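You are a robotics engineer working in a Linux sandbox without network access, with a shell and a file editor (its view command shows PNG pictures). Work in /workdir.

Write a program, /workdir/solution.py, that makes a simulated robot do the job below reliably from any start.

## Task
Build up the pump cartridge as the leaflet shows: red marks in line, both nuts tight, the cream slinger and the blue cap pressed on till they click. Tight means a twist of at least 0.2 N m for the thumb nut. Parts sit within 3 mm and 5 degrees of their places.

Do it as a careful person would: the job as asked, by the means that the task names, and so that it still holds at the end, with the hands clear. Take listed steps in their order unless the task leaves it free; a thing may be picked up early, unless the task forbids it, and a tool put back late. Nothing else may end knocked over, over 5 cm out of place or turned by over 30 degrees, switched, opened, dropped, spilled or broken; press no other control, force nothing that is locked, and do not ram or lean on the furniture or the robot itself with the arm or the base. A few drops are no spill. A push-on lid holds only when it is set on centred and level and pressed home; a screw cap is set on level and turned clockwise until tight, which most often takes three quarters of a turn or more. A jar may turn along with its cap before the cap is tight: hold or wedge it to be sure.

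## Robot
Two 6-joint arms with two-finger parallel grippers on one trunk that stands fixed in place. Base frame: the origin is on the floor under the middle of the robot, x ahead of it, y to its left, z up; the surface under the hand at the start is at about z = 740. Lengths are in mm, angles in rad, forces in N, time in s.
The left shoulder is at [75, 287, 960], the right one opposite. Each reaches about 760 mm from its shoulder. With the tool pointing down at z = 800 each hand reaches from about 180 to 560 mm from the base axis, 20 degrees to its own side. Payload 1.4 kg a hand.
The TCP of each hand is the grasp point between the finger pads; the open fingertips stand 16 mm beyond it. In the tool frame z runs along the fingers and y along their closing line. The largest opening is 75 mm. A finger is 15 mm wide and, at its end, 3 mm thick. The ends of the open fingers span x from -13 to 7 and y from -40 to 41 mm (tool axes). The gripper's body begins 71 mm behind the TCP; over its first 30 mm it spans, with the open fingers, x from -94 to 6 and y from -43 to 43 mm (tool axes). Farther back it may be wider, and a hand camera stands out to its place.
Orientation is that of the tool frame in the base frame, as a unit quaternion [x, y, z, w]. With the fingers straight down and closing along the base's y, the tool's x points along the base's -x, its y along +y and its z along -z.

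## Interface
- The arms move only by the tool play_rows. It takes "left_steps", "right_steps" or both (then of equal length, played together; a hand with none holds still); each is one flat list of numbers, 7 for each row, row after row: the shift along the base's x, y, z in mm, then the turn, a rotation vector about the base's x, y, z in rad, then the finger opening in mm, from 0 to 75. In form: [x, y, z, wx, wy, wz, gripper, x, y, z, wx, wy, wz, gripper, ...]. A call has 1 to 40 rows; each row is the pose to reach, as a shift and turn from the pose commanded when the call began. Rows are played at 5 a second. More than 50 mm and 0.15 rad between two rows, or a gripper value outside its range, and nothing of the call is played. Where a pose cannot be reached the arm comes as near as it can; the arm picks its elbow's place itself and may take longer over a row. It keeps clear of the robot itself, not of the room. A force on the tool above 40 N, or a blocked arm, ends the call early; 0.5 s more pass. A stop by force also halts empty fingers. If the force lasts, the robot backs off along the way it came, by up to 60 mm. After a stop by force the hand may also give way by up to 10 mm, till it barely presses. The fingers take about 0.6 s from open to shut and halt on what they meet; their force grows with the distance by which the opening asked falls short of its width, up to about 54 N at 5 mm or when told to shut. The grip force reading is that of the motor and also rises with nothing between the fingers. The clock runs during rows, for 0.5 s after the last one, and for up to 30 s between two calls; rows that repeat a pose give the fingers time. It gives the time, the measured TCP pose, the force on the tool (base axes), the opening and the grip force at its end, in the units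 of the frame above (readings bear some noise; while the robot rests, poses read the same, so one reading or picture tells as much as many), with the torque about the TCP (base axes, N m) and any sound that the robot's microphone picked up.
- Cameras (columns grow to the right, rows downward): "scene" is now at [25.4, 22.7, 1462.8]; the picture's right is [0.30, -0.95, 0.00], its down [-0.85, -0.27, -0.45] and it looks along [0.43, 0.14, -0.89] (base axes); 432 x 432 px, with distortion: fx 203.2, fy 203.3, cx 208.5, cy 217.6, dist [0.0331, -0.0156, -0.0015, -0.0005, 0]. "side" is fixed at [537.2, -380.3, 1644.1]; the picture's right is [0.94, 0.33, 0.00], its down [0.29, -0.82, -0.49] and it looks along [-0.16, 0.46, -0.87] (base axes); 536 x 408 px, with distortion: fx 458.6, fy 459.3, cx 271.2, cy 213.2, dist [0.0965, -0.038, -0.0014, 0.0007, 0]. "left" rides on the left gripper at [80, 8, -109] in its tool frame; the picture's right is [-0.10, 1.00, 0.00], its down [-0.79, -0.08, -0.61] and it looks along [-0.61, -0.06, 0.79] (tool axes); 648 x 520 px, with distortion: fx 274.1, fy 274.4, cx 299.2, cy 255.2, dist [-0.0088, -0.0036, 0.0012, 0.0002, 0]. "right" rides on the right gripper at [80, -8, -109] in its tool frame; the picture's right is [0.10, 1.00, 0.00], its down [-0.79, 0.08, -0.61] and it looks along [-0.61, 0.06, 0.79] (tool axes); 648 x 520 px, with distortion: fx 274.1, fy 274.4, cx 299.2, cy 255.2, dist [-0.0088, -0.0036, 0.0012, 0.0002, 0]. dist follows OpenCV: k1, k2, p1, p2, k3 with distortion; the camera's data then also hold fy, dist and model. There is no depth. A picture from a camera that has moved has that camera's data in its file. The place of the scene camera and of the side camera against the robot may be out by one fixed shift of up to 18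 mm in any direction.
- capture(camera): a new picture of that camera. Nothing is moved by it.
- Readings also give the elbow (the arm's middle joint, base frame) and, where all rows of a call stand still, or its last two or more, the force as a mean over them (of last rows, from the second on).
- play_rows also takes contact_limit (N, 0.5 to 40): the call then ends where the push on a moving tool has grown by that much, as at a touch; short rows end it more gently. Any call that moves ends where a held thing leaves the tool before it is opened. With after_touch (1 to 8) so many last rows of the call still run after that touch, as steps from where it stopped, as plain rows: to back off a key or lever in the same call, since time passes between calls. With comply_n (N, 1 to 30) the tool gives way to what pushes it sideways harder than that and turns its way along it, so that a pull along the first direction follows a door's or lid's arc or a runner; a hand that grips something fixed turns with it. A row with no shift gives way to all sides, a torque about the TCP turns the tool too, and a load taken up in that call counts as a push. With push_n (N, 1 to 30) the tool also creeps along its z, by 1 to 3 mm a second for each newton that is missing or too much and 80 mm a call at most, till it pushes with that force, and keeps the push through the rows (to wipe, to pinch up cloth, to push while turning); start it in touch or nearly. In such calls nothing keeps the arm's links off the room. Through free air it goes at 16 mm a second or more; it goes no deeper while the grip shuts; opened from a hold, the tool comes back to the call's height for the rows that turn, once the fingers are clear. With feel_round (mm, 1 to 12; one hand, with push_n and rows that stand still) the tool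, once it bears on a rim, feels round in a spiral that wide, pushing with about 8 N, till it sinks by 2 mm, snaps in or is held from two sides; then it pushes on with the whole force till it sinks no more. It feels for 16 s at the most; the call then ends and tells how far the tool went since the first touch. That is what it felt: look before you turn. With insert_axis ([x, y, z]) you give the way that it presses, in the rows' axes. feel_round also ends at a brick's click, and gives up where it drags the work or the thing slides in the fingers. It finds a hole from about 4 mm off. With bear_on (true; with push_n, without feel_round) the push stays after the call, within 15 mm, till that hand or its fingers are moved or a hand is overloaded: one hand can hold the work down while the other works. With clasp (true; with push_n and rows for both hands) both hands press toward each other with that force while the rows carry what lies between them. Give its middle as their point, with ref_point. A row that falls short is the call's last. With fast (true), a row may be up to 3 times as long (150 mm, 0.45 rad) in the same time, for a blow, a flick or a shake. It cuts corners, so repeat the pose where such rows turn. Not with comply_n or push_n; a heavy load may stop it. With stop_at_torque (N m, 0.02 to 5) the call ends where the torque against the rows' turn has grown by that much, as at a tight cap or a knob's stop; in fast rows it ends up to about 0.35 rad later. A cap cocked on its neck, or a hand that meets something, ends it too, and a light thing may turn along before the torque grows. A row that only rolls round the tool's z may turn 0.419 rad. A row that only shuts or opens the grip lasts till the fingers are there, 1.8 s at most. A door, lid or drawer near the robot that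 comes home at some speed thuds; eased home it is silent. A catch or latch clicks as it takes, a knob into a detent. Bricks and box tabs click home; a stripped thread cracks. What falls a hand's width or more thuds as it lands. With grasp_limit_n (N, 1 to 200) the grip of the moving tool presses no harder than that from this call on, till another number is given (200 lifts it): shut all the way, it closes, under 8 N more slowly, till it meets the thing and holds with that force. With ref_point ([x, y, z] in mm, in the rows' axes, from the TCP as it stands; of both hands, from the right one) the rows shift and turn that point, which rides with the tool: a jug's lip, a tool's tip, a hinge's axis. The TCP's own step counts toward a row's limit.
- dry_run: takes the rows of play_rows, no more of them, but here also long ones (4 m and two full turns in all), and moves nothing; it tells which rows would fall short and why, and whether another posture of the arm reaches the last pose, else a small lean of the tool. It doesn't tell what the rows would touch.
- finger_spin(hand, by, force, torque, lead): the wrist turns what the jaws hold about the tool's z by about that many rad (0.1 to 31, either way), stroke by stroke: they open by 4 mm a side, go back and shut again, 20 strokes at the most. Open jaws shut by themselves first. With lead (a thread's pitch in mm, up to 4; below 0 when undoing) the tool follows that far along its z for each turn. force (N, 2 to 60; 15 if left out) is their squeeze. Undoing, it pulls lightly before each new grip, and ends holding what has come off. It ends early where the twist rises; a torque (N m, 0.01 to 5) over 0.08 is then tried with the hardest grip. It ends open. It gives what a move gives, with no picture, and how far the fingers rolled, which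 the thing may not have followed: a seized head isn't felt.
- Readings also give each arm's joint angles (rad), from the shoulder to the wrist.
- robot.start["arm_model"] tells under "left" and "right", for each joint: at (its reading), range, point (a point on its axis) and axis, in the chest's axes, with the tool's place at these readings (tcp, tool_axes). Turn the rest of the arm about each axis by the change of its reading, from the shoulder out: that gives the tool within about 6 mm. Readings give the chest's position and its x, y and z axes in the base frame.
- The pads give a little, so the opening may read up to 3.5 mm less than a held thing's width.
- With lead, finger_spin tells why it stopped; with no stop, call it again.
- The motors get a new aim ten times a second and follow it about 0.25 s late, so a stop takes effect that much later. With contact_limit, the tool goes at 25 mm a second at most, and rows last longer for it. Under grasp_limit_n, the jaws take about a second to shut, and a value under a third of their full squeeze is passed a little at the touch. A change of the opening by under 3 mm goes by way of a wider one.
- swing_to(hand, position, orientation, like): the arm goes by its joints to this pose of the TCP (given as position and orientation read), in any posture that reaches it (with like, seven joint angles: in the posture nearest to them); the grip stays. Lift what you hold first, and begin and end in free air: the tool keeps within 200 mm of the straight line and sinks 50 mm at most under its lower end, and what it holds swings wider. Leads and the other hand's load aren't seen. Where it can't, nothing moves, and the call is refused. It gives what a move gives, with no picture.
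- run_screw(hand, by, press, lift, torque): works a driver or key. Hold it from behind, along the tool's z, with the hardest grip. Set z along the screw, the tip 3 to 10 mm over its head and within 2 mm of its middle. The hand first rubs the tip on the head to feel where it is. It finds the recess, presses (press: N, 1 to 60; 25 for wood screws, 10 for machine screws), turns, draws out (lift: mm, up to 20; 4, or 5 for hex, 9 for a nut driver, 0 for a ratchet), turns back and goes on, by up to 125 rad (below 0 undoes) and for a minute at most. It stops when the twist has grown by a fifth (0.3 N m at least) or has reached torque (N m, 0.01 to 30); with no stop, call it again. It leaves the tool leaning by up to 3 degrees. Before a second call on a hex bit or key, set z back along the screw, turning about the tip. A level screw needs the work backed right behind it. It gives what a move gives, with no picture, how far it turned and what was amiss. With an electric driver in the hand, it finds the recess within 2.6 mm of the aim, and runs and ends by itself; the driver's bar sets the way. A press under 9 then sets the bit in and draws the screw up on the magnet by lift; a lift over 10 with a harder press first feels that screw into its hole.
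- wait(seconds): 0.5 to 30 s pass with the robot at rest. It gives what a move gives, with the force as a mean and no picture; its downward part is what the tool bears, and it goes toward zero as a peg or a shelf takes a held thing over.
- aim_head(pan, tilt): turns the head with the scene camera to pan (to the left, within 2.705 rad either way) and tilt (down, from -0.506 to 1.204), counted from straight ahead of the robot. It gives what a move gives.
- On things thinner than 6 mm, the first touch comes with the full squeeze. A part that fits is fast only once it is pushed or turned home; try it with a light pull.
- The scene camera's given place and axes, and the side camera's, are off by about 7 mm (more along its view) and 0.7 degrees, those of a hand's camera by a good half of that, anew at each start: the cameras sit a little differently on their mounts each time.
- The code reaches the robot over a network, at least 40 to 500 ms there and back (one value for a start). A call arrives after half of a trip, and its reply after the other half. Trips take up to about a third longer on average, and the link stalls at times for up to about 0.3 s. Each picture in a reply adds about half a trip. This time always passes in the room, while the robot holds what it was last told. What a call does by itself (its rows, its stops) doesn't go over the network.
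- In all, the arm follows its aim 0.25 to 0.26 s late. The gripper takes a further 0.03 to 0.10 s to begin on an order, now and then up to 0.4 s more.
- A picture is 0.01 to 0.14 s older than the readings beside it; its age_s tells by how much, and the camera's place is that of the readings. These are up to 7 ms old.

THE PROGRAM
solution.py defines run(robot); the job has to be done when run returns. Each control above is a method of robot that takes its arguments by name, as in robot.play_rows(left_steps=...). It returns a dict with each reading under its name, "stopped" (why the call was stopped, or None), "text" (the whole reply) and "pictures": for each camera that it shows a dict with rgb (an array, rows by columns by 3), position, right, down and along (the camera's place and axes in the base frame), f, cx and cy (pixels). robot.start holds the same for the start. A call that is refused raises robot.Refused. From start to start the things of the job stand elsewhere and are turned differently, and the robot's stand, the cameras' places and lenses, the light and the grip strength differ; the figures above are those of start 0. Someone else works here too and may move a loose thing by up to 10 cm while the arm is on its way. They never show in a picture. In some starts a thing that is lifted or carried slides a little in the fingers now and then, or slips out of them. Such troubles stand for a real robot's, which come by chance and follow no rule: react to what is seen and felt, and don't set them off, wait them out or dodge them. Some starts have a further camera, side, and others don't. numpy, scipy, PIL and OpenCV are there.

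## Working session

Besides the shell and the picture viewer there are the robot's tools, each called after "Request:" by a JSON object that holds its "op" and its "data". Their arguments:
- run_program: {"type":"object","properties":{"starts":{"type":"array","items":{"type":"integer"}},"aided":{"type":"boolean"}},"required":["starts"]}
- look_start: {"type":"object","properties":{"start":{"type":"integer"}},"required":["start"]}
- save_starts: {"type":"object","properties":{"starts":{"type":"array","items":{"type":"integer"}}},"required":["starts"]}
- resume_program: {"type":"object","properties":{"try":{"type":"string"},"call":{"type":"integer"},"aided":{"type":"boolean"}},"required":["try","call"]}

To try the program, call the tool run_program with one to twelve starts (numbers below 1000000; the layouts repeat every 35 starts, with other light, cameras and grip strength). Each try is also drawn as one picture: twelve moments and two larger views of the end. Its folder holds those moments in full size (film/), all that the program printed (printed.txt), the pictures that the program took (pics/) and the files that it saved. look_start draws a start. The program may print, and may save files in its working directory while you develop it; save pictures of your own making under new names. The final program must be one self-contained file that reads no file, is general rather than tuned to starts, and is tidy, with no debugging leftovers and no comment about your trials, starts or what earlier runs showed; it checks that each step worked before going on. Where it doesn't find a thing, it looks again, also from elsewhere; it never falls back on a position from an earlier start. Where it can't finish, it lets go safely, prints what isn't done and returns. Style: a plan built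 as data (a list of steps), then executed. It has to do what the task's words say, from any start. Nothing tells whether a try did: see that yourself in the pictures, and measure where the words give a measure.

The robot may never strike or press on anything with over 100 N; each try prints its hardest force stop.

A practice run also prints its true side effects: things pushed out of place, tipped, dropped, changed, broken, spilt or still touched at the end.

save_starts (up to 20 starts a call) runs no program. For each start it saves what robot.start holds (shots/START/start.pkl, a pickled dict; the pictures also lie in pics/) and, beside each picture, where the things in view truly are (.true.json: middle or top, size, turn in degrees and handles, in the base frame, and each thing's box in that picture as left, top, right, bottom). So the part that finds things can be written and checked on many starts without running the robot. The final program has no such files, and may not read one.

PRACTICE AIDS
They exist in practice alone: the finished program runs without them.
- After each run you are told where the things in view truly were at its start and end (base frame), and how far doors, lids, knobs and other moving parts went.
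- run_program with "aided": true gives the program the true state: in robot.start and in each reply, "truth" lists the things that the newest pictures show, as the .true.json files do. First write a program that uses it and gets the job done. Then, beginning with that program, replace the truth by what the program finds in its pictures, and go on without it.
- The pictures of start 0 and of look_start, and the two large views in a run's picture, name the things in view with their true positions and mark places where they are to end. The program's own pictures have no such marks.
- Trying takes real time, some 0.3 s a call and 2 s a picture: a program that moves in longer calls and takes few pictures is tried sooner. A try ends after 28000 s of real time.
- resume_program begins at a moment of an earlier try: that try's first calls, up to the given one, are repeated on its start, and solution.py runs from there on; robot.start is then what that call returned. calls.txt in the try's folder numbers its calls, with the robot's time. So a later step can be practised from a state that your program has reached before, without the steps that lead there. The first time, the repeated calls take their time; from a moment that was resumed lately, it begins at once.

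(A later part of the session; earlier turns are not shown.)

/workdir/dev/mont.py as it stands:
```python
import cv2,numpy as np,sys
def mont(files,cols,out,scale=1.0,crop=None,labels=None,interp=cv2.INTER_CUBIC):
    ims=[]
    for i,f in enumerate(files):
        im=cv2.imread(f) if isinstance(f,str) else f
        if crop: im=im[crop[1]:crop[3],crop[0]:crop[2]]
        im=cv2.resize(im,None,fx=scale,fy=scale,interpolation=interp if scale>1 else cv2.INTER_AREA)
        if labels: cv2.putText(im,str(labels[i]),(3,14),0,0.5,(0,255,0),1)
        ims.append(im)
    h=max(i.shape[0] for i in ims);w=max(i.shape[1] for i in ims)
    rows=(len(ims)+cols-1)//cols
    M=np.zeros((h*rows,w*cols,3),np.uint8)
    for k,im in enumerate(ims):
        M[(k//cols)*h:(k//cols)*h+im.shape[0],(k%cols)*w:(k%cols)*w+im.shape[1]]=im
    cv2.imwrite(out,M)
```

View /workdir/v/a.png

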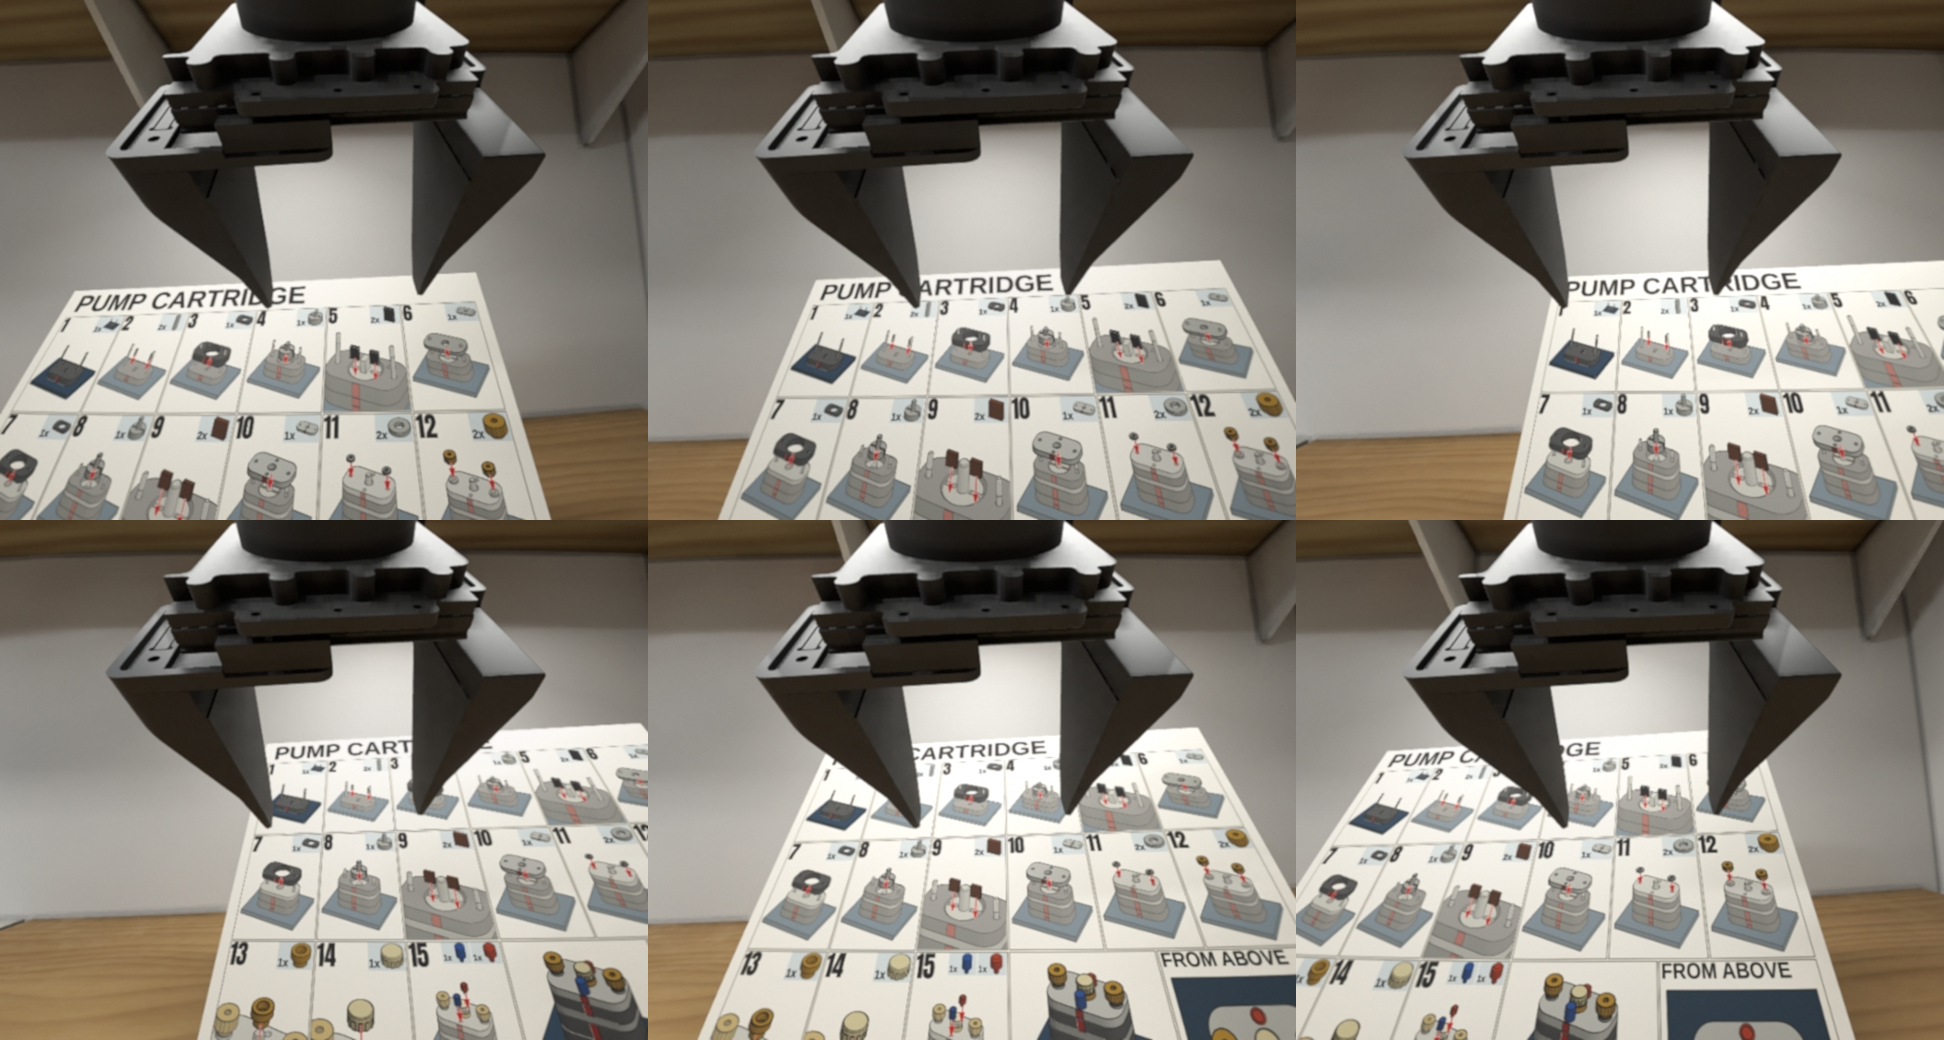

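```bash
cd /workdir; cat > dev/lib0.py <<'E'
"""Exploration helpers (development only)."""
import numpy as np, pickle, cv2, time
from scipy.spatial.transform import Rotation as Rot
from scipy.optimize import least_squares
J=[0,1,3,4,5,6]
def rv(v): return cv2.Rodrigues(np.asarray(v,float))[0]
def vr(R): return Rot.from_matrix(R).as_rotvec()
def T_(R,p):
    T=np.eye(4);T[:3,:3]=R;T[:3,3]=p;return T
def Rz(a): return rv([0,0,a])
def Ry(a): return rv([0,a,0])
def Rx(a): return rv([a,0,0])
DOWN=np.diag([-1.,1,-1])
def tool(yaw=0,pitch=0,roll=0): return Rz(np.radians(yaw))@Ry(-np.radians(pitch))@Rx(np.radians(roll))@DOWN
class Kin:
    def __init__(s,start,h):
        m=start['arm_model'][h]; c=np.array(start['chest position'])
        s.at=np.array(m['at'])[J]; s.rng=np.array(m['range'])[J]
        s.pt=np.array(m['point'])[J]+c; s.ax=np.array(m['axis'])[J]; s.ax/=np.linalg.norm(s.ax,axis=1)[:,None]
        U,_,V=np.linalg.svd(np.array(m['tool_axes']).T)
        s.T0=T_(U@V,np.array(m['tcp'])+c)
    def fk(s,q,jac=False):
        T=np.eye(4);A=[];P=[]
        for i in range(6):
            A.append(T[:3,:3]@s.ax[i]);P.append(T[:3,:3]@s.pt[i]+T[:3,3])
            R=rv(s.ax[i]*(q[i]-s.at[i])); T=T@T_(R,s.pt[i]-R@s.pt[i])
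        T=T@s.T0
        if jac:
            A=np.array(A);P=np.array(P)
            return T,np.vstack([np.cross(A,T[:3,3]-P).T,A.T])
        return T
    def ik(s,T,q0,lim=True):
        q=np.array(q0,float)
        for it in range(60):
            F,Jm=s.fk(q,True); e=np.r_[T[:3,3]-F[:3,3],200*vr(T[:3,:3]@F[:3,:3].T)]
            if np.abs(e).max()<1e-3: break
            Jm[3:]*=200
            d=np.linalg.solve(Jm.T@Jm+np.eye(6)*10,Jm.T@e); d*=min(1,.4/np.abs(d).max())
            q=q+d
            if lim: q=np.clip(q,s.rng[:,0]+.02,s.rng[:,1]-.02)
        return q,np.linalg.norm(e)
CAM={'left':np.array([80,8,-109.]),'right':np.array([80,-8,-109.])}
class Bot:
    def __init__(s,robot):
        s.r=robot; s.last=robot.start; s.k={h:Kin(robot.start,h) for h in('left','right')}
        s.cmd={h:s.pose(h) for h in s.k}; s.g={h:75 for h in s.k}; s.log=[('start',None,{k:v for k,v in robot.start.items() if k!='pictures'})]; s.n=0
    def pose(s,h): return T_(Rot.from_quat(s.last[h+'_orientation']).as_matrix(),s.last[h+'_position'])
    def q(s,h): return np.array(s.last[h+'_joint angles'])[J]
    def call(s,name,**kw):
        r=getattr(s.r,name)(**kw)
        if 'left_position' in r: s.last=r
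        s.log.append((name,kw,{k:v for k,v in r.items() if k!='pictures'})); return r
    def play(s,h,Ts,gs=None,**kw):
        for i in range(0,len(Ts),40):
            C=s.cmd[h]; rows=[]
            for j,T in enumerate(Ts[i:i+40]):
                if gs is not None: s.g[h]=gs[i+j] if np.ndim(gs) else gs
                rows+=list(T[:3,3]-C[:3,3])+list(vr(T[:3,:3]@C[:3,:3].T))+[s.g[h]]
            r=s.call('play_rows',**{h+'_steps':[float(v) for v in rows]},**kw); s.cmd[h]=T.copy()
            s.log[-1][2]['cmd']=T.copy(); s.log[-1][2]['hand']=h
            if r['stopped']:
                print('STOP',r['stopped']); s.cmd[h]=s.pose(h); break
        return r
    def line(s,h,T,g=None,step=30,hold=0,**kw):
        C=s.cmd[h]; d=T[:3,3]-C[:3,3]; w=vr(T[:3,:3]@C[:3,:3].T)
        n=int(max(1,np.ceil(np.linalg.norm(d)/step),np.ceil(np.linalg.norm(w)/.13)))
        return s.play(h,[T_(rv(w*i/n)@C[:3,:3],C[:3,3]+d*i/n) for i in range(1,n+1)]+[T]*hold,g,**kw)
    def rel(s,h,d,w=(0,0,0),**kw):
        C=s.cmd[h]; return s.line(h,T_(rv(w)@C[:3,:3],C[:3,3]+d),**kw)
    def go(s,h,p,R,g=None,**kw):
        q,e=s.k[h].ik(T_(R,p),s.q(h))
        if e>1: print('unreachable',np.round(p),round(e,1),q.round(2)); return None
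        return s.line(h,T_(R,p),g,**kw)
    def snap(s,cam,tag=''):
        r=s.r.capture(camera=cam); p=dict(r['pictures'][cam]); s.n+=1
        name=f'c{s.n:03d}_{cam}_{tag}.png'; cv2.imwrite(name,p['rgb'][...,::-1])
        m={k:v for k,v in p.items() if k!='rgb'}; m.update(file=name,cam=cam,tag=tag,truth=r.get('truth'),state={k:v for k,v in s.last.items() if k not in('pictures','text','truth','arm_model')})
        s.log.append(('snap',None,m)); return p
    def view(s,h,target,dist,yaw=0,pitch=0,tag='',off=10):
        """Camera `dist` from target, target `off` degrees above the picture's middle."""
        R=tool(yaw,pitch); a=np.radians(37.6-off)
        v=np.array([-np.sin(a),-np.sign(CAM[h][1])*.1*np.sin(a),np.cos(a)])
        p=np.array(target)-R@(CAM[h]+v*dist)
        if s.go(h,p,R,hold=1) is not None: return s.snap(h,tag)
    def save(s): pickle.dump(s.log,open('log.pkl','wb'))
E
cat > solution.py <<'E'
import sys; sys.path.insert(0,'/workdir/dev')
from lib0 import *
def run(robot):
    b=Bot(robot)
    try:
        b.go('right',[280,-330,1000],tool(0))
        # leaflet
        for y,z in [(200,790),(90,790),(-20,790)]:
            b.go('left',[560,y,860],tool(0,30),hold=1); b.snap('left','leaf')
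        b.go('left',[450,70,920],tool(0,10))
        for yaw,pitch,d in [(0,0,260),(-15,-15,250),(-60,0,240),(-105,0,230),(-105,-25,230),(30,0,240),(75,0,230),(75,-20,230),(-15,20,260)]:
            b.view('left',[396,71,770],d,yaw,pitch,'stand',off=15)
        b.go('left',[350,200,920],tool(0,0))
        for n,t in [('thick',[267,303,777]),('cover',[402,312,767]),('srotor',[502,404,790]),('middle',[440,534,765]),('thin',[281,512,775])]:
            for yaw,pitch,d in [(0,0,190),(0,-20,190),(70,0,190),(-70,0,190),(0,25,200)]:
                b.view('left',t,d,yaw,pitch,n,off=15)
        for yaw,pitch,d in [(20,20,200),(50,25,200),(-10,30,210)]:
            b.view('left',[585,510,780],d,yaw,pitch,'trotor',off=20)
        b.go('left',[270,200,900],tool(0,0))
        for n,t in [('bush',[262,91,750]),('blue',[200,25,750])]:
            for yaw,pitch,d in [(-30,0,175),(-30,-20,180),(-100,0,175),(-60,30,180)]:
                b.view('left',t,d,yaw,pitch,n,off=12)
        b.go('left',[270,200,900],tool(0,0)); b.go('left',[280,330,1000],tool(0,0))
        for n,t in [('lvane',[295,-156,765]),('pin',[360,-160,765]),('washer',[357,-215,765]),('svane',[224,-186,758])]:
            for yaw,pitch,d in [(0,0,170),(0,-20,175),(80,0,170),(0,30,180)]:
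                b.view('right',t,d,yaw,pitch,n,off=12)
    finally: b.save()
E
```

```text
(no output)
```

Request:
{"op": "run_program", "data": {"starts": [0], "aided": true}}

```text
start 0: the program ran to its end; ended at 153 s after 125 calls; force stops 0; side effects: none; picture: runs/004_start0/film.png
truly, at the start (base frame, mm): cartridge stand middle [396.0, 71.0, 794.0], turned -15.0 degrees; thick stator ring middle [267.0, 303.0, 766.0], turned -92.0 degrees; middle plate middle [440.0, 534.0, 754.0], turned 21.0 degrees; thin stator ring middle [281.0, 512.0, 760.0], turned -12.0 degrees; end cover middle [402.0, 312.0, 761.0], turned -94.0 degrees; tall rotor middle [585.0, 510.0, 766.0], turned 71.0 degrees; short rotor middle [502.0, 404.0, 777.0], turned 86.0 degrees; long vane middle [298.0, -101.0, 760.0], turned -93.0 degrees; short vane middle [619.0, -187.0, 748.0], turned 14.0 degrees; dowel pin middle [363.0, -105.0, 759.0], turned -93.0 degrees; clamp washer middle [357.0, -215.0, 764.0], turned -93.0 degrees; long vane middle [295.0, -156.0, 760.0], turned -93.0 degrees; short vane middle [224.0, -186.0, 748.0], turned 10.0 degrees; dowel pin middle [360.0, -160.0, 759.0], turned -93.0 degrees; clamp washer middle [354.0, -269.0, 764.0], turned -93.0 degrees; bearing bush middle [262.0, 91.0, 748.0], turned 19.0 degrees
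truly, at the end (base frame, mm): cartridge stand middle [396.0, 71.0, 794.0], turned -15.0 degrees; thick stator ring middle [267.0, 303.0, 766.0], turned -92.0 degrees; middle plate middle [440.0, 534.0, 754.0], turned 21.0 degrees; thin stator ring middle [281.0, 512.0, 760.0], turned -12.0 degrees; end cover middle [402.0, 312.0, 761.0], turned -94.0 degrees; tall rotor middle [585.0, 510.0, 766.0], turned 71.0 degrees; short rotor middle [502.0, 404.0, 777.0], turned 86.0 degrees; long vane middle [298.0, -101.0, 760.0], turned -93.0 degrees; short vane middle [619.0, -187.0, 748.0], turned 14.0 degrees; dowel pin middle [363.0, -105.0, 759.0], turned -93.0 degrees; clamp washer middle [357.0, -215.0, 764.0], turned -93.0 degrees; long vane middle [295.0, -156.0, 760.0], turned -93.0 degrees; short vane middle [224.0, -186.0, 748.0], turned 10.0 degrees; dowel pin middle [360.0, -160.0, 759.0], turned -93.0 degrees; clamp washer middle [354.0, -269.0, 764.0], turned -93.0 degrees; bearing bush middle [262.0, 91.0, 748.0], turned 19.0 degrees
unreachable [560 -20 860] 6.5 [0.61 1.48 0.05 1.32 1.86 0.55]
unreachable [412.  68. 892.] 66.4 [0.53 1.32 0.12 1.52 1.5  0.26]
unreachable [393.  63. 873.] 333.2 [0.5  2.04 0.05 1.52 1.54 1.72]
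unreachable [531. 403. 850.] 99.3 [-0.18  1.26  0.45  1.36  1.63 -0.17]
unreachable [469. 533. 825.] 69.9 [-0.43  1.5   0.05  1.52  1.71 -0.41]
```

```bash
cd /workdir; ls runs/004_start0/ | tr '\n' ' '; python3 - <<'E'
import sys,glob;sys.path.insert(0,'dev')
from mont import *
R='runs/004_start0/'
f=sorted(glob.glob(R+'c*leaf.png'))+sorted(glob.glob(R+'c*stand.png'))
mont([cv2.imread(x)[::-1,::-1][190:,80:600].copy() for x in f],3,'v/a.png',1.25)
E
```

```text
c001_left_leaf.png c002_left_leaf.png c003_left_leaf.png c004_left_stand.png c005_left_stand.png c006_left_stand.png c007_left_stand.png c008_left_stand.png c009_left_stand.png c010_left_stand.png c011_left_thick.png c012_left_thick.png c013_left_thick.png c014_left_thick.png c015_left_thick.png c016_left_cover.png c017_left_cover.png c018_left_cover.png c019_left_cover.png c020_left_cover.png c021_left_srotor.png c022_left_srotor.png c023_left_srotor.png c024_left_srotor.png c025_left_middle.png c026_left_middle.png c027_left_middle.png c028_left_middle.png c029_left_thin.png c030_left_thin.png c031_left_thin.png c032_left_thin.png c033_left_thin.png c034_left_trotor.png c035_left_trotor.png c036_left_trotor.png c037_left_bush.png c038_left_bush.png c039_left_bush.png c040_left_bush.png c041_left_blue.png c042_left_blue.png c043_left_blue.png c044_left_blue.png c045_right_lvane.png c046_right_lvane.png c047_right_lvane.png c048_right_lvane.png c049_right_pin.png c050_right_pin.png c051_right_pin.png c052_right_pin.png c053_right_washer.png c054_right_washer.png c055_right_washer.png c056_right_washer.png c057_right_svane.png c058_right_svane.png c059_right_svane.png c060_right_svane.png calls.txt film film.png log.pkl pics printed.txt solution.py 
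```

View /workdir/v/a.png

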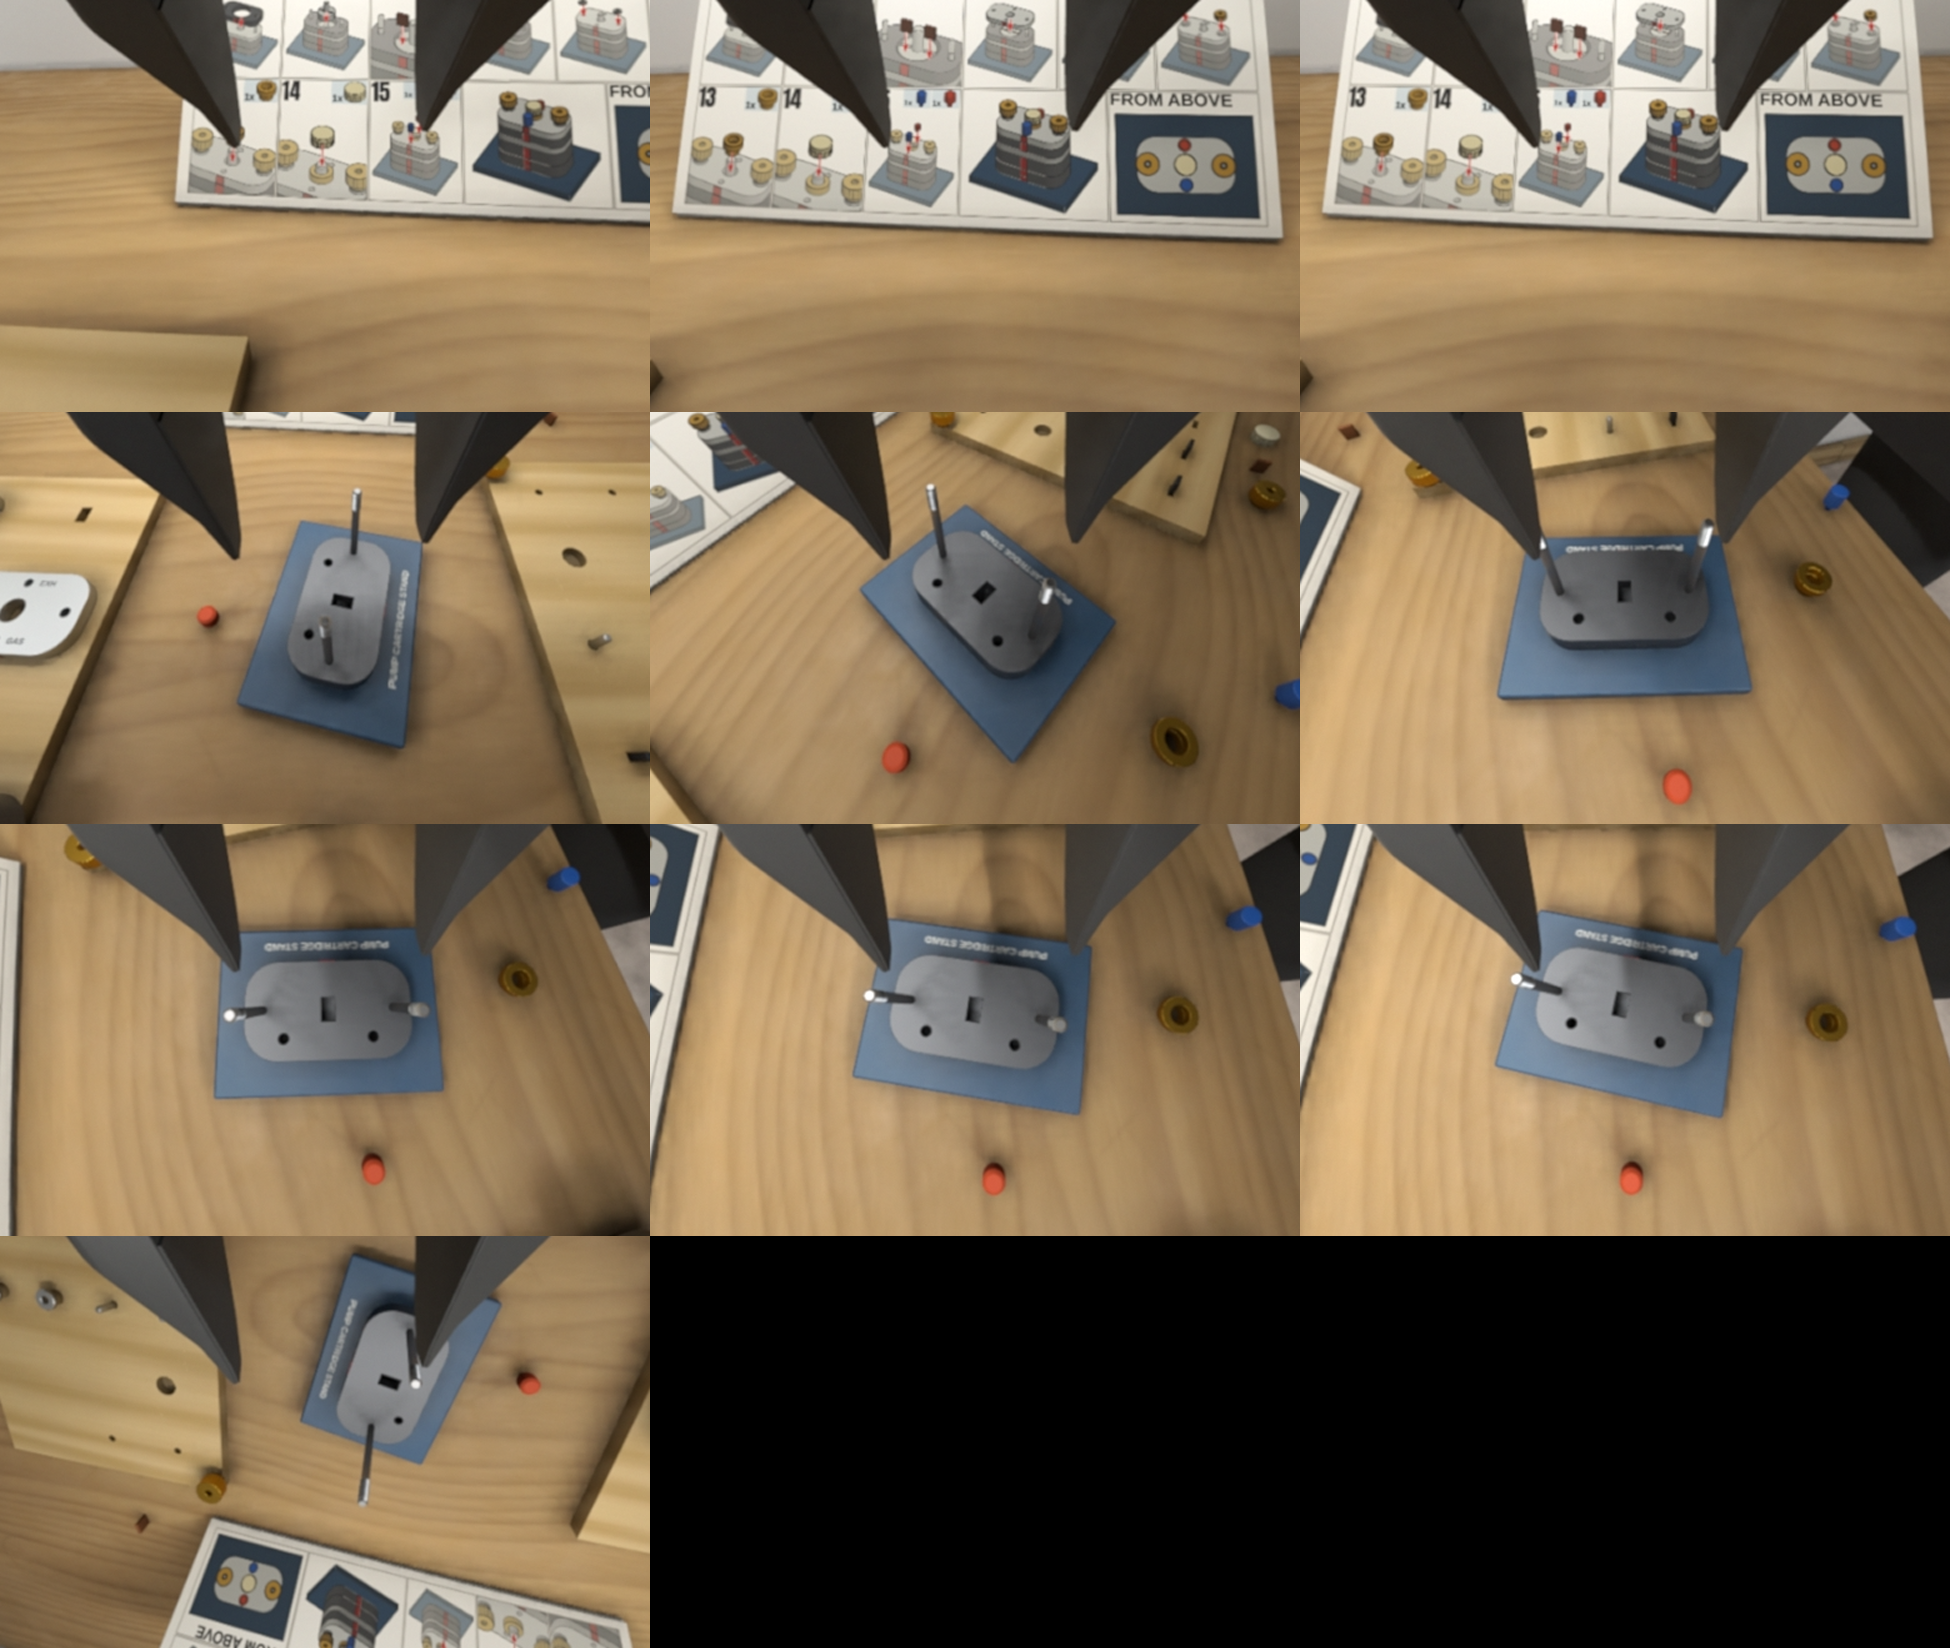

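```bash
cd /workdir; python3 - <<'E'
import sys,glob,pickle;sys.path.insert(0,'dev')
from lib0 import *
L=pickle.load(open('runs/004_start0/log.pkl','rb'))
np.set_printoptions(suppress=True,linewidth=200)
K={h:Kin(L[0][2],h) for h in ('left','right')}
for n,kw,r in L[:36]:
    if n=='play_rows':
        h=r['hand'];q=np.array(r[h+'_joint angles'])[J]
        extra=[l for l in r['text'].split('\n') if not l.startswith(('left_','right_','time','chest','head'))and 'allow' not in l]
        print(h[0],r['time_s'],r['cmd'][:3,3].round(),(np.array(r[h+'_position'])-r['cmd'][:3,3]).round(1),(K[h].fk(q)[:3,3]-r[h+'_position']).round(1),q,extra)
    elif n=='snap': print('   ',r['file'])
print(r.keys(), L[1][2].keys())
from mont import *
R='runs/004_start0/'
f=sorted(glob.glob(R+'c0*.png'))[10:44]
mont([cv2.imread(x)[::-1,::-1][230:470,200:480].copy() for x in f],7,'v/a.png',1,labels=[x[-22:] for x in f])
E
```

```text
r 2.0 [ 280. -330. 1000.] [ 0.1 -0.7  0.1] [ 0.2 -0.1  0.1] [-0.113 -0.023  1.768  1.395  1.574 -0.112] []
l 5.3 [560. 200. 860.] [-4.  -0.9  1.7] [ 0.5 -0.2  1.1] [0.22  0.675 1.429 0.525 1.681 0.192] []
    c001_left_leaf.png
l 7.3 [560.  90. 860.] [-1.  -1.3  3.4] [-0.4 -0.5 -0.5] [0.435 0.84  1.138 0.677 1.777 0.375] []
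    c002_left_leaf.png
    c003_left_leaf.png
l 9.6 [450.  70. 920.] [ 0.5  1.4 -4.5] [-0.  -0.  -0.4] [0.517 0.764 1.011 1.218 1.665 0.504] []
l 11.1 [376.  73. 901.] [ 2.9  2.6 -1.7] [-0.4 -0.6  0.1] [0.559 0.639 1.3   1.206 1.58  0.553] []
    c004_left_stand.png
l 14.1 [391.  82. 883.] [ 0.1  0.8 -0.4] [-0.1 -0.9  0.2] [ 0.627  0.682  1.297  1.159  1.571 -0.417] []
    c005_left_stand.png
l 16.8 [399.  79. 873.] [-1.1  0.9 -1.7] [-0.1 -0.4 -0. ] [ 0.677  0.634  1.421  1.094  1.569 -1.148] []
    c006_left_stand.png
l 18.8 [387.  36. 867.] [-0.8 -0.5  2.3] [ 0.4 -0.1  0.3] [ 0.892  1.012  0.902  1.491  1.915 -0.897] []
    c007_left_stand.png
l 20.1 [385.  66. 883.] [  2.  -27.2 -13.3] [ 0.1 -0.4  0.3] [ 0.867  1.047  0.827  1.531  1.888 -0.738] ['left hand out of reach, approached as far as the arm can: row 2 (row 2: joint 4 at its end (1 is at the shoulder); short by 2.0 mm and 0.07 rad)']
    c008_left_stand.png
l 21.3 [402.  98. 870.] [-15.  -54.8  -2.7] [ 0.1  0.4 -0.1] [ 0.846  1.047  0.829  1.531  1.861 -0.71 ] ['left hand out of reach, approached as far as the arm can: row 1 (row 1: joint 4 at its end (1 is at the shoulder); short by 2.0 mm and 0.07 rad)']
    c009_left_stand.png
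l 24.9 [335.  89. 886.] [ -9.9 -52.8  -6. ] [-0.1 -0.5 -0.3] [ 1.204  0.346  2.494 -0.298  2.45  -2.053] ['left hand out of reach, approached as far as the arm can: row 13 (row 13: joint 6 at its end (1 is at the shoulder); short by 5.0 mm and 0.157 rad)']
    c010_left_stand.png
l 26.6 [350. 200. 920.] [-13.2 -53.9  -7.2] [ 0.1 -0.3  0.1] [ 0.935 -0.035  2.429  0.456  2.199 -1.909] []
l 28.2 [274. 302. 843.] [ 19.7 -95.   27.4] [ 0.2 -0.1  0.2] [ 0.925 -0.209  2.789  0.264  2.197 -1.911] ["left hand out of reach, approached as far as the arm can: row 4 (row 4: the arm would meet the robot's body; short by 31.0 mm and 0.0 rad)"]
    c011_left_thick.png
l 29.7 [296. 302. 837.] [ 11.9 -97.6  28. ] [ 0.1 -0.4  0.1] [ 0.745 -0.122  2.569  0.522  1.951 -2.042] ['left hand out of reach, approached as far as the arm can: row 3 (row 3: joint 6 at its end (1 is at the shoulder); short by 6.0 mm and 0.052 rad)']
    c012_left_thick.png
l 32.9 [270. 309. 843.] [ 14.3 -98.6  27.9] [-0.2 -0.2 -0.2] [ 0.827  0.55   1.934  1.196  2.11  -0.531] []
    c013_left_thick.png
l 35.0 [269. 296. 843.] [ 14.2 -88.4  27. ] [0.1 0.1 0.1] [ 1.007  0.199  2.417  0.709  2.29  -1.124] ["left hand out of reach, approached as far as the arm can: row 6 (row 6: the arm would meet the robot's body; short by 0.0 mm and 0.07 rad)"]
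    c014_left_thick.png
l 38.1 [238. 303. 847.] [ 14.  -88.3  26.3] [-0.1 -0.4  0.1] [0.798 0.431 2.011 1.166 2.077 0.082] []
    c015_left_thick.png
l 40.1 [409. 311. 833.] [-24.5 -90.2  32.7] [ 0.1 -0.4 -0.4] [ 0.503  0.941  1.22   1.525  2.039 -0.316] ['left hand out of reach, approached as far as the arm can: row 5 (row 5: joint 4 at its end (1 is at the shoulder); short by 10.0 mm and 0.035 rad)']
    c016_left_cover.png
l 41.2 [431. 311. 827.] [-45.7 -89.7  39. ] [ 0.2 -0.5 -0.1] [ 0.501  0.942  1.216  1.525  2.04  -0.318] ['left hand out of reach, approached as far as the arm can: row 1 (row 1: joint 4 at its end (1 is at the shoulder); short by 8.0 mm and 0.105 rad)']
dict_keys(['stopped', 'text', 'time_s', 'left_position', 'left_orientation', 'left_force', 'left_wrist_torque', 'left_opening', 'left_gripper_force', 'left_joint angles', 'left_elbow', 'left hand out of reach, approached as far as the arm can', 'right_position', 'right_orientation', 'right_force', 'right_wrist_torque', 'right_opening', 'right_gripper_force', 'right_joint angles', 'right_elbow', "left joints allow a turn about the tool's z of", 'chest position', 'chest axes', 'head pan, tilt', 'truth', 'cmd', 'hand']) dict_keys(['stopped', 'text', 'time_s', 'left_position', 'left_orientation', 'left_force', 'left_wrist_torque', 'left_opening', 'left_gripper_force', 'left_joint angles', 'left_elbow', 'right_position', 'right_orientation', 'right_force', 'right_wrist_torque', 'right_opening', 'right_gripper_force', 'right_joint angles', 'right_elbow', "right joints allow a turn about the tool's z of", 'chest position', 'chest axes', 'head pan, tilt', 'truth', 'cmd', 'hand'])
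```

View /workdir/v/a.png

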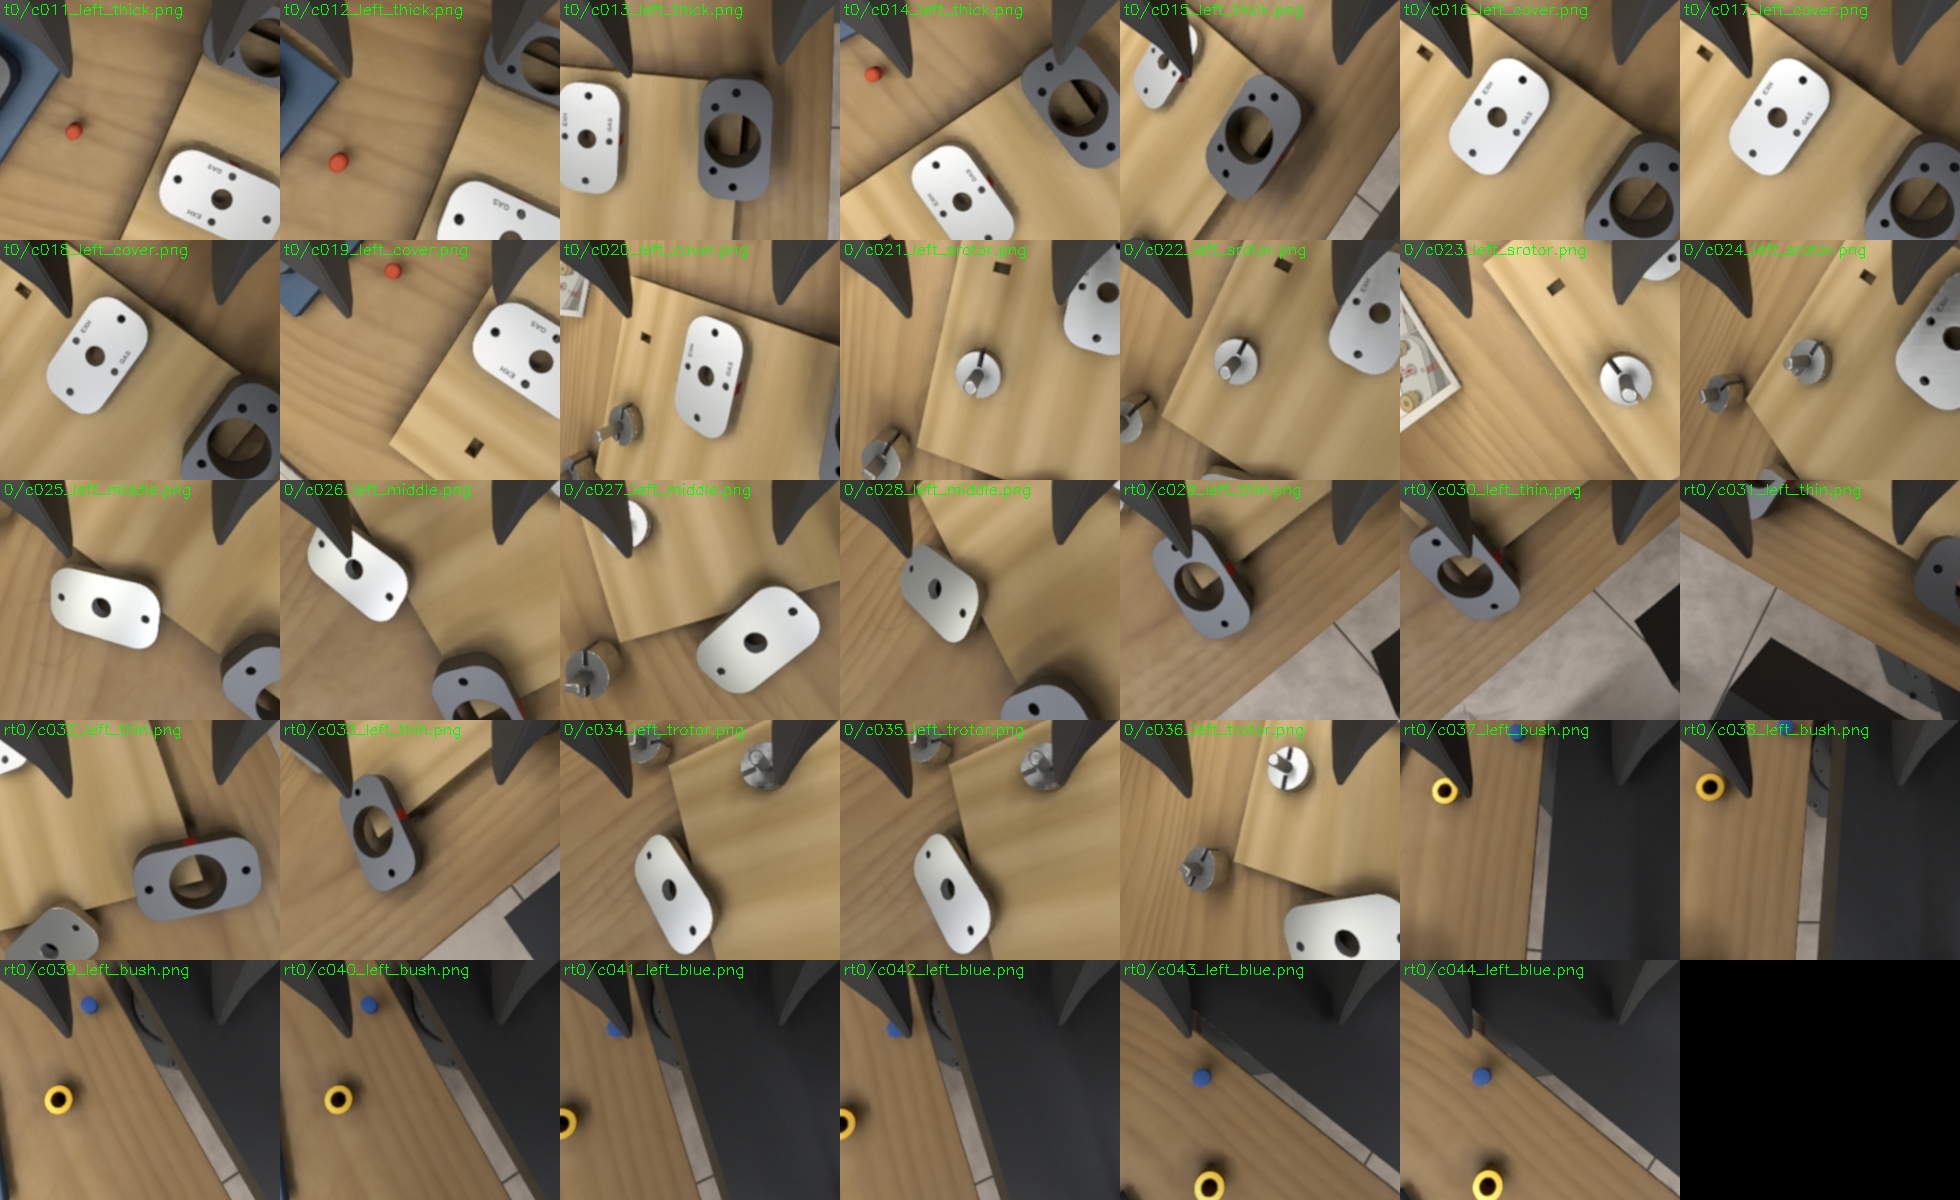

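```bash
cd /workdir; python3 - <<'E'
import sys,glob,pickle;sys.path.insert(0,'dev')
from lib0 import *
np.set_printoptions(suppress=True,linewidth=200,precision=4)
Z={'left':[],'right':[]}
for s in list(range(37))+[70]:
    st=pickle.load(open(f'shots/{s}/start.pkl','rb'))
    p=st['pictures']
    if s<10 or s>34: print(s,st['chest position'],st['head pan, tilt'],p['left']['rgb'].shape,[p['left'][k] for k in('f','cx','cy','dist')],p['right']['f'],p['scene']['rgb'].shape,p['scene']['f'],p['scene']['position'],st['left_position'],st['right_position'])
    for h in Z:
        k=Kin(st,h)
        T=np.eye(4);out=[]
        for i in range(6):
            a=T[:3,:3]@k.ax[i];pp=T[:3,:3]@k.pt[i]+T[:3,3];out.append(np.r_[pp-st['chest position'],a])
            R=rv(k.ax[i]*(0-k.at[i])); T=T@T_(R,k.pt[i]-R@k.pt[i])
        T=T@k.T0; out.append(np.r_[T[:3,3]-st['chest position'],T[:3,2]]);out.append(np.r_[T[:3,0],T[:3,1]])
        Tt=k.T0;c=p[h];C=T_(np.array([c['right'],c['down'],c['along']]).T,c['position']);X=np.linalg.inv(Tt)@C
        out.append(np.r_[X[:3,3],X[:3,2]]);out.append(np.r_[X[:3,0],X[:3,1]])
        Z[h].append(out)
for h in Z: print(h);print(np.hstack([np.mean(Z[h],0),np.std(Z[h],0)]))
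from mont import *
R='runs/004_start0/'
f=sorted(glob.glob(R+'c0*.png'))[44:]
mont([cv2.imread(x)[::-1,::-1][240:420,230:470].copy() for x in f],4,'v/a.png',2,labels=[x[-22:] for x in f])
E
```

```text
0 [0.0, -0.3, 960.0] [0.309, 1.1] (520, 648, 3) [274.1, 299.2, 255.2, array([-0.0088, -0.0036,  0.0012,  0.0002,  0.    ])] 274.1 (432, 432, 3) 203.2 [  25.4   22.7 1462.8] [257.7, 86.9, 1004.8] [303.5, -134.5, 997.8]
1 [0.1, 0.1, 960.0] [0.084, 1.011] (520, 648, 3) [274.1, 299.2, 255.2, array([-0.0088, -0.0036,  0.0012,  0.0002,  0.    ])] 274.1 (432, 432, 3) 208.3 [  36.6    6.9 1469.8] [342.5, 198.0, 966.5] [300.0, -145.2, 1026.3]
2 [0.0, -0.0, 960.1] [0.176, 1.073] (520, 648, 3) [274.1, 299.2, 255.2, array([-0.0088, -0.0036,  0.0012,  0.0002,  0.    ])] 274.1 (432, 432, 3) 183.4 [  30.2   13.6 1464.9] [278.9, 183.5, 1022.3] [307.4, -128.1, 966.4]
3 [-0.1, -0.0, 960.0] [0.25, 0.953] (520, 648, 3) [274.1, 299.2, 255.2, array([-0.0088, -0.0036,  0.0012,  0.0002,  0.    ])] 274.1 (432, 432, 3) 225.6 [  38.9   21.7 1474.7] [275.1, 187.6, 1010.8] [287.9, -421.7, 963.4]
4 [0.1, -0.1, 959.9] [0.197, 0.939] (520, 648, 3) [274.1, 299.2, 255.2, array([-0.0088, -0.0036,  0.0012,  0.0002,  0.    ])] 274.1 (432, 432, 3) 190.6 [  41.1   17.4 1476.1] [257.8, 469.1, 965.9] [299.6, -147.3, 966.9]
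5 [-0.0, 0.2, 960.0] [0.204, 1.028] (520, 648, 3) [274.1, 299.2, 255.2, array([-0.0088, -0.0036,  0.0012,  0.0002,  0.    ])] 274.1 (432, 432, 3) 215.8 [  33.7   16.5 1468.4] [322.6, 226.1, 965.5] [285.3, -428.4, 963.5]
6 [0.1, 0.0, 960.1] [0.222, 0.883] (520, 648, 3) [274.1, 299.2, 255.2, array([-0.0088, -0.0036,  0.0012,  0.0002,  0.    ])] 274.1 (432, 432, 3) 188.5 [  44.8   20.5 1481.1] [290.8, 163.9, 1012.9] [306.4, -130.6, 996.3]
7 [0.0, -0.1, 959.9] [0.243, 0.997] (520, 648, 3) [274.1, 299.2, 255.2, array([-0.0088, -0.0036,  0.0012,  0.0002,  0.    ])] 274.1 (432, 432, 3) 208.1 [  35.7   20.2 1471. ] [285.0, 431.3, 1008.7] [281.8, -178.9, 1006.7]
8 [0.2, 0.2, 959.9] [0.269, 1.115] (520, 648, 3) [274.1, 299.2, 255.2, array([-0.0088, -0.0036,  0.0012,  0.0002,  0.    ])] 274.1 (432, 432, 3) 224.0 [  25.    19.6 1461.7] [266.0, 64.6, 966.5] [305.2, -136.4, 966.3]
9 [-0.1, -0.0, 959.9] [0.25, 1.075] (520, 648, 3) [274.1, 299.2, 255.2, array([-0.0088, -0.0036,  0.0012,  0.0002,  0.    ])] 274.1 (432, 432, 3) 183.6 [  28.8   19.  1464.6] [304.0, 136.1, 966.3] [307.9, -126.6, 987.7]
35 [0.1, 0.2, 960.1] [0.325, 1.124] (520, 648, 3) [274.1, 299.2, 255.2, array([-0.0088, -0.0036,  0.0012,  0.0002,  0.    ])] 274.1 (432, 432, 3) 215.6 [  23.    23.2 1461.1] [303.5, 136.6, 966.4] [300.4, -145.6, 966.1]
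36 [0.2, -0.1, 959.9] [0.106, 1.047] (520, 648, 3) [274.1, 299.2, 255.2, array([-0.0088, -0.0036,  0.0012,  0.0002,  0.    ])] 274.1 (432, 432, 3) 185.6 [  33.2    8.4 1466.9] [254.9, 468.9, 984.6] [313.4, -112.8, 965.7]
70 [0.2, -0.1, 960.0] [0.323, 1.124] (520, 648, 3) [274.1, 299.2, 255.2, array([-0.0088, -0.0036,  0.0012,  0.0002,  0.    ])] 274.1 (432, 432, 3) 190.3 [  23.    23.1 1461. ] [315.4, 111.1, 966.1] [297.5, -151.7, 966.5]
left
[[  60.      300.      -40.9       0.        0.       -1.        0.        0.        0.        0.        0.        0.    ]
 [  79.9965  299.9754    0.       -0.        1.        0.        0.0248    0.0293    0.        0.0001    0.        0.    ]
 [  80.0111  299.977   264.0013   -0.        1.       -0.        0.0321    0.0334    0.03      0.0001    0.        0.    ]
 [  20.0127  299.9763  508.9887   -0.        1.        0.        0.0461    0.0299    0.0575    0.0001    0.        0.    ]
 [ -19.4896  299.995   582.9916   -1.       -0.        0.        0.0643    0.0308    0.0732    0.        0.0001    0.0001]
 [  20.0228  264.6968  582.9924   -0.        1.       -0.        0.0607    0.0493    0.0786    0.0001    0.        0.    ]
 [  64.0185  133.6899  582.9931    0.       -1.        0.        0.0631    0.0537    0.0825    0.0001    0.        0.    ]
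 [   1.        0.       -0.        0.        0.        1.        0.        0.0001    0.0001    0.0001    0.        0.    ]
 [  80.2144    7.882  -108.8676   -0.6094   -0.0596    0.7906    0.828     0.8361    0.1402    0.0007    0.001     0.0005]
 [  -0.0973    0.9953    0.       -0.7869   -0.0769   -0.6123    0.0009    0.0001    0.0011    0.0006    0.001     0.0007]]
right
[[  60.     -300.      -40.9       0.        0.        1.        0.        0.        0.        0.        0.        0.    ]
 [  80.0008 -299.9727    0.       -0.        1.        0.        0.0316    0.0281    0.        0.        0.        0.    ]
 [  80.0052 -299.9773  263.9999   -0.        1.        0.        0.0278    0.026     0.0266    0.        0.        0.    ]
 [  20.0101 -299.9746  508.9967   -0.        1.        0.        0.0442    0.0285    0.051     0.        0.        0.    ]
 [ -19.4814 -299.9925  583.0039    1.        0.       -0.        0.0635    0.03      0.0636    0.        0.        0.0001]
 [  20.0134 -264.6967  583.0109    0.        1.       -0.        0.0593    0.0421    0.0612    0.0001    0.        0.0001]
 [  64.0104 -133.6986  583.0137    0.        1.       -0.        0.0697    0.0475    0.073     0.0001    0.        0.0001]
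 [   1.       -0.       -0.       -0.       -0.       -1.        0.        0.0001    0.0001    0.0001    0.0001    0.    ]
 [  80.0416   -7.8024 -110.5493   -0.6094    0.0598    0.7906    0.4338    0.1777    0.5199    0.0007    0.001     0.0006]
 [   0.0977    0.9952    0.       -0.7868    0.0772   -0.6123    0.0009    0.0001    0.001     0.0005    0.0009    0.0007]]
```

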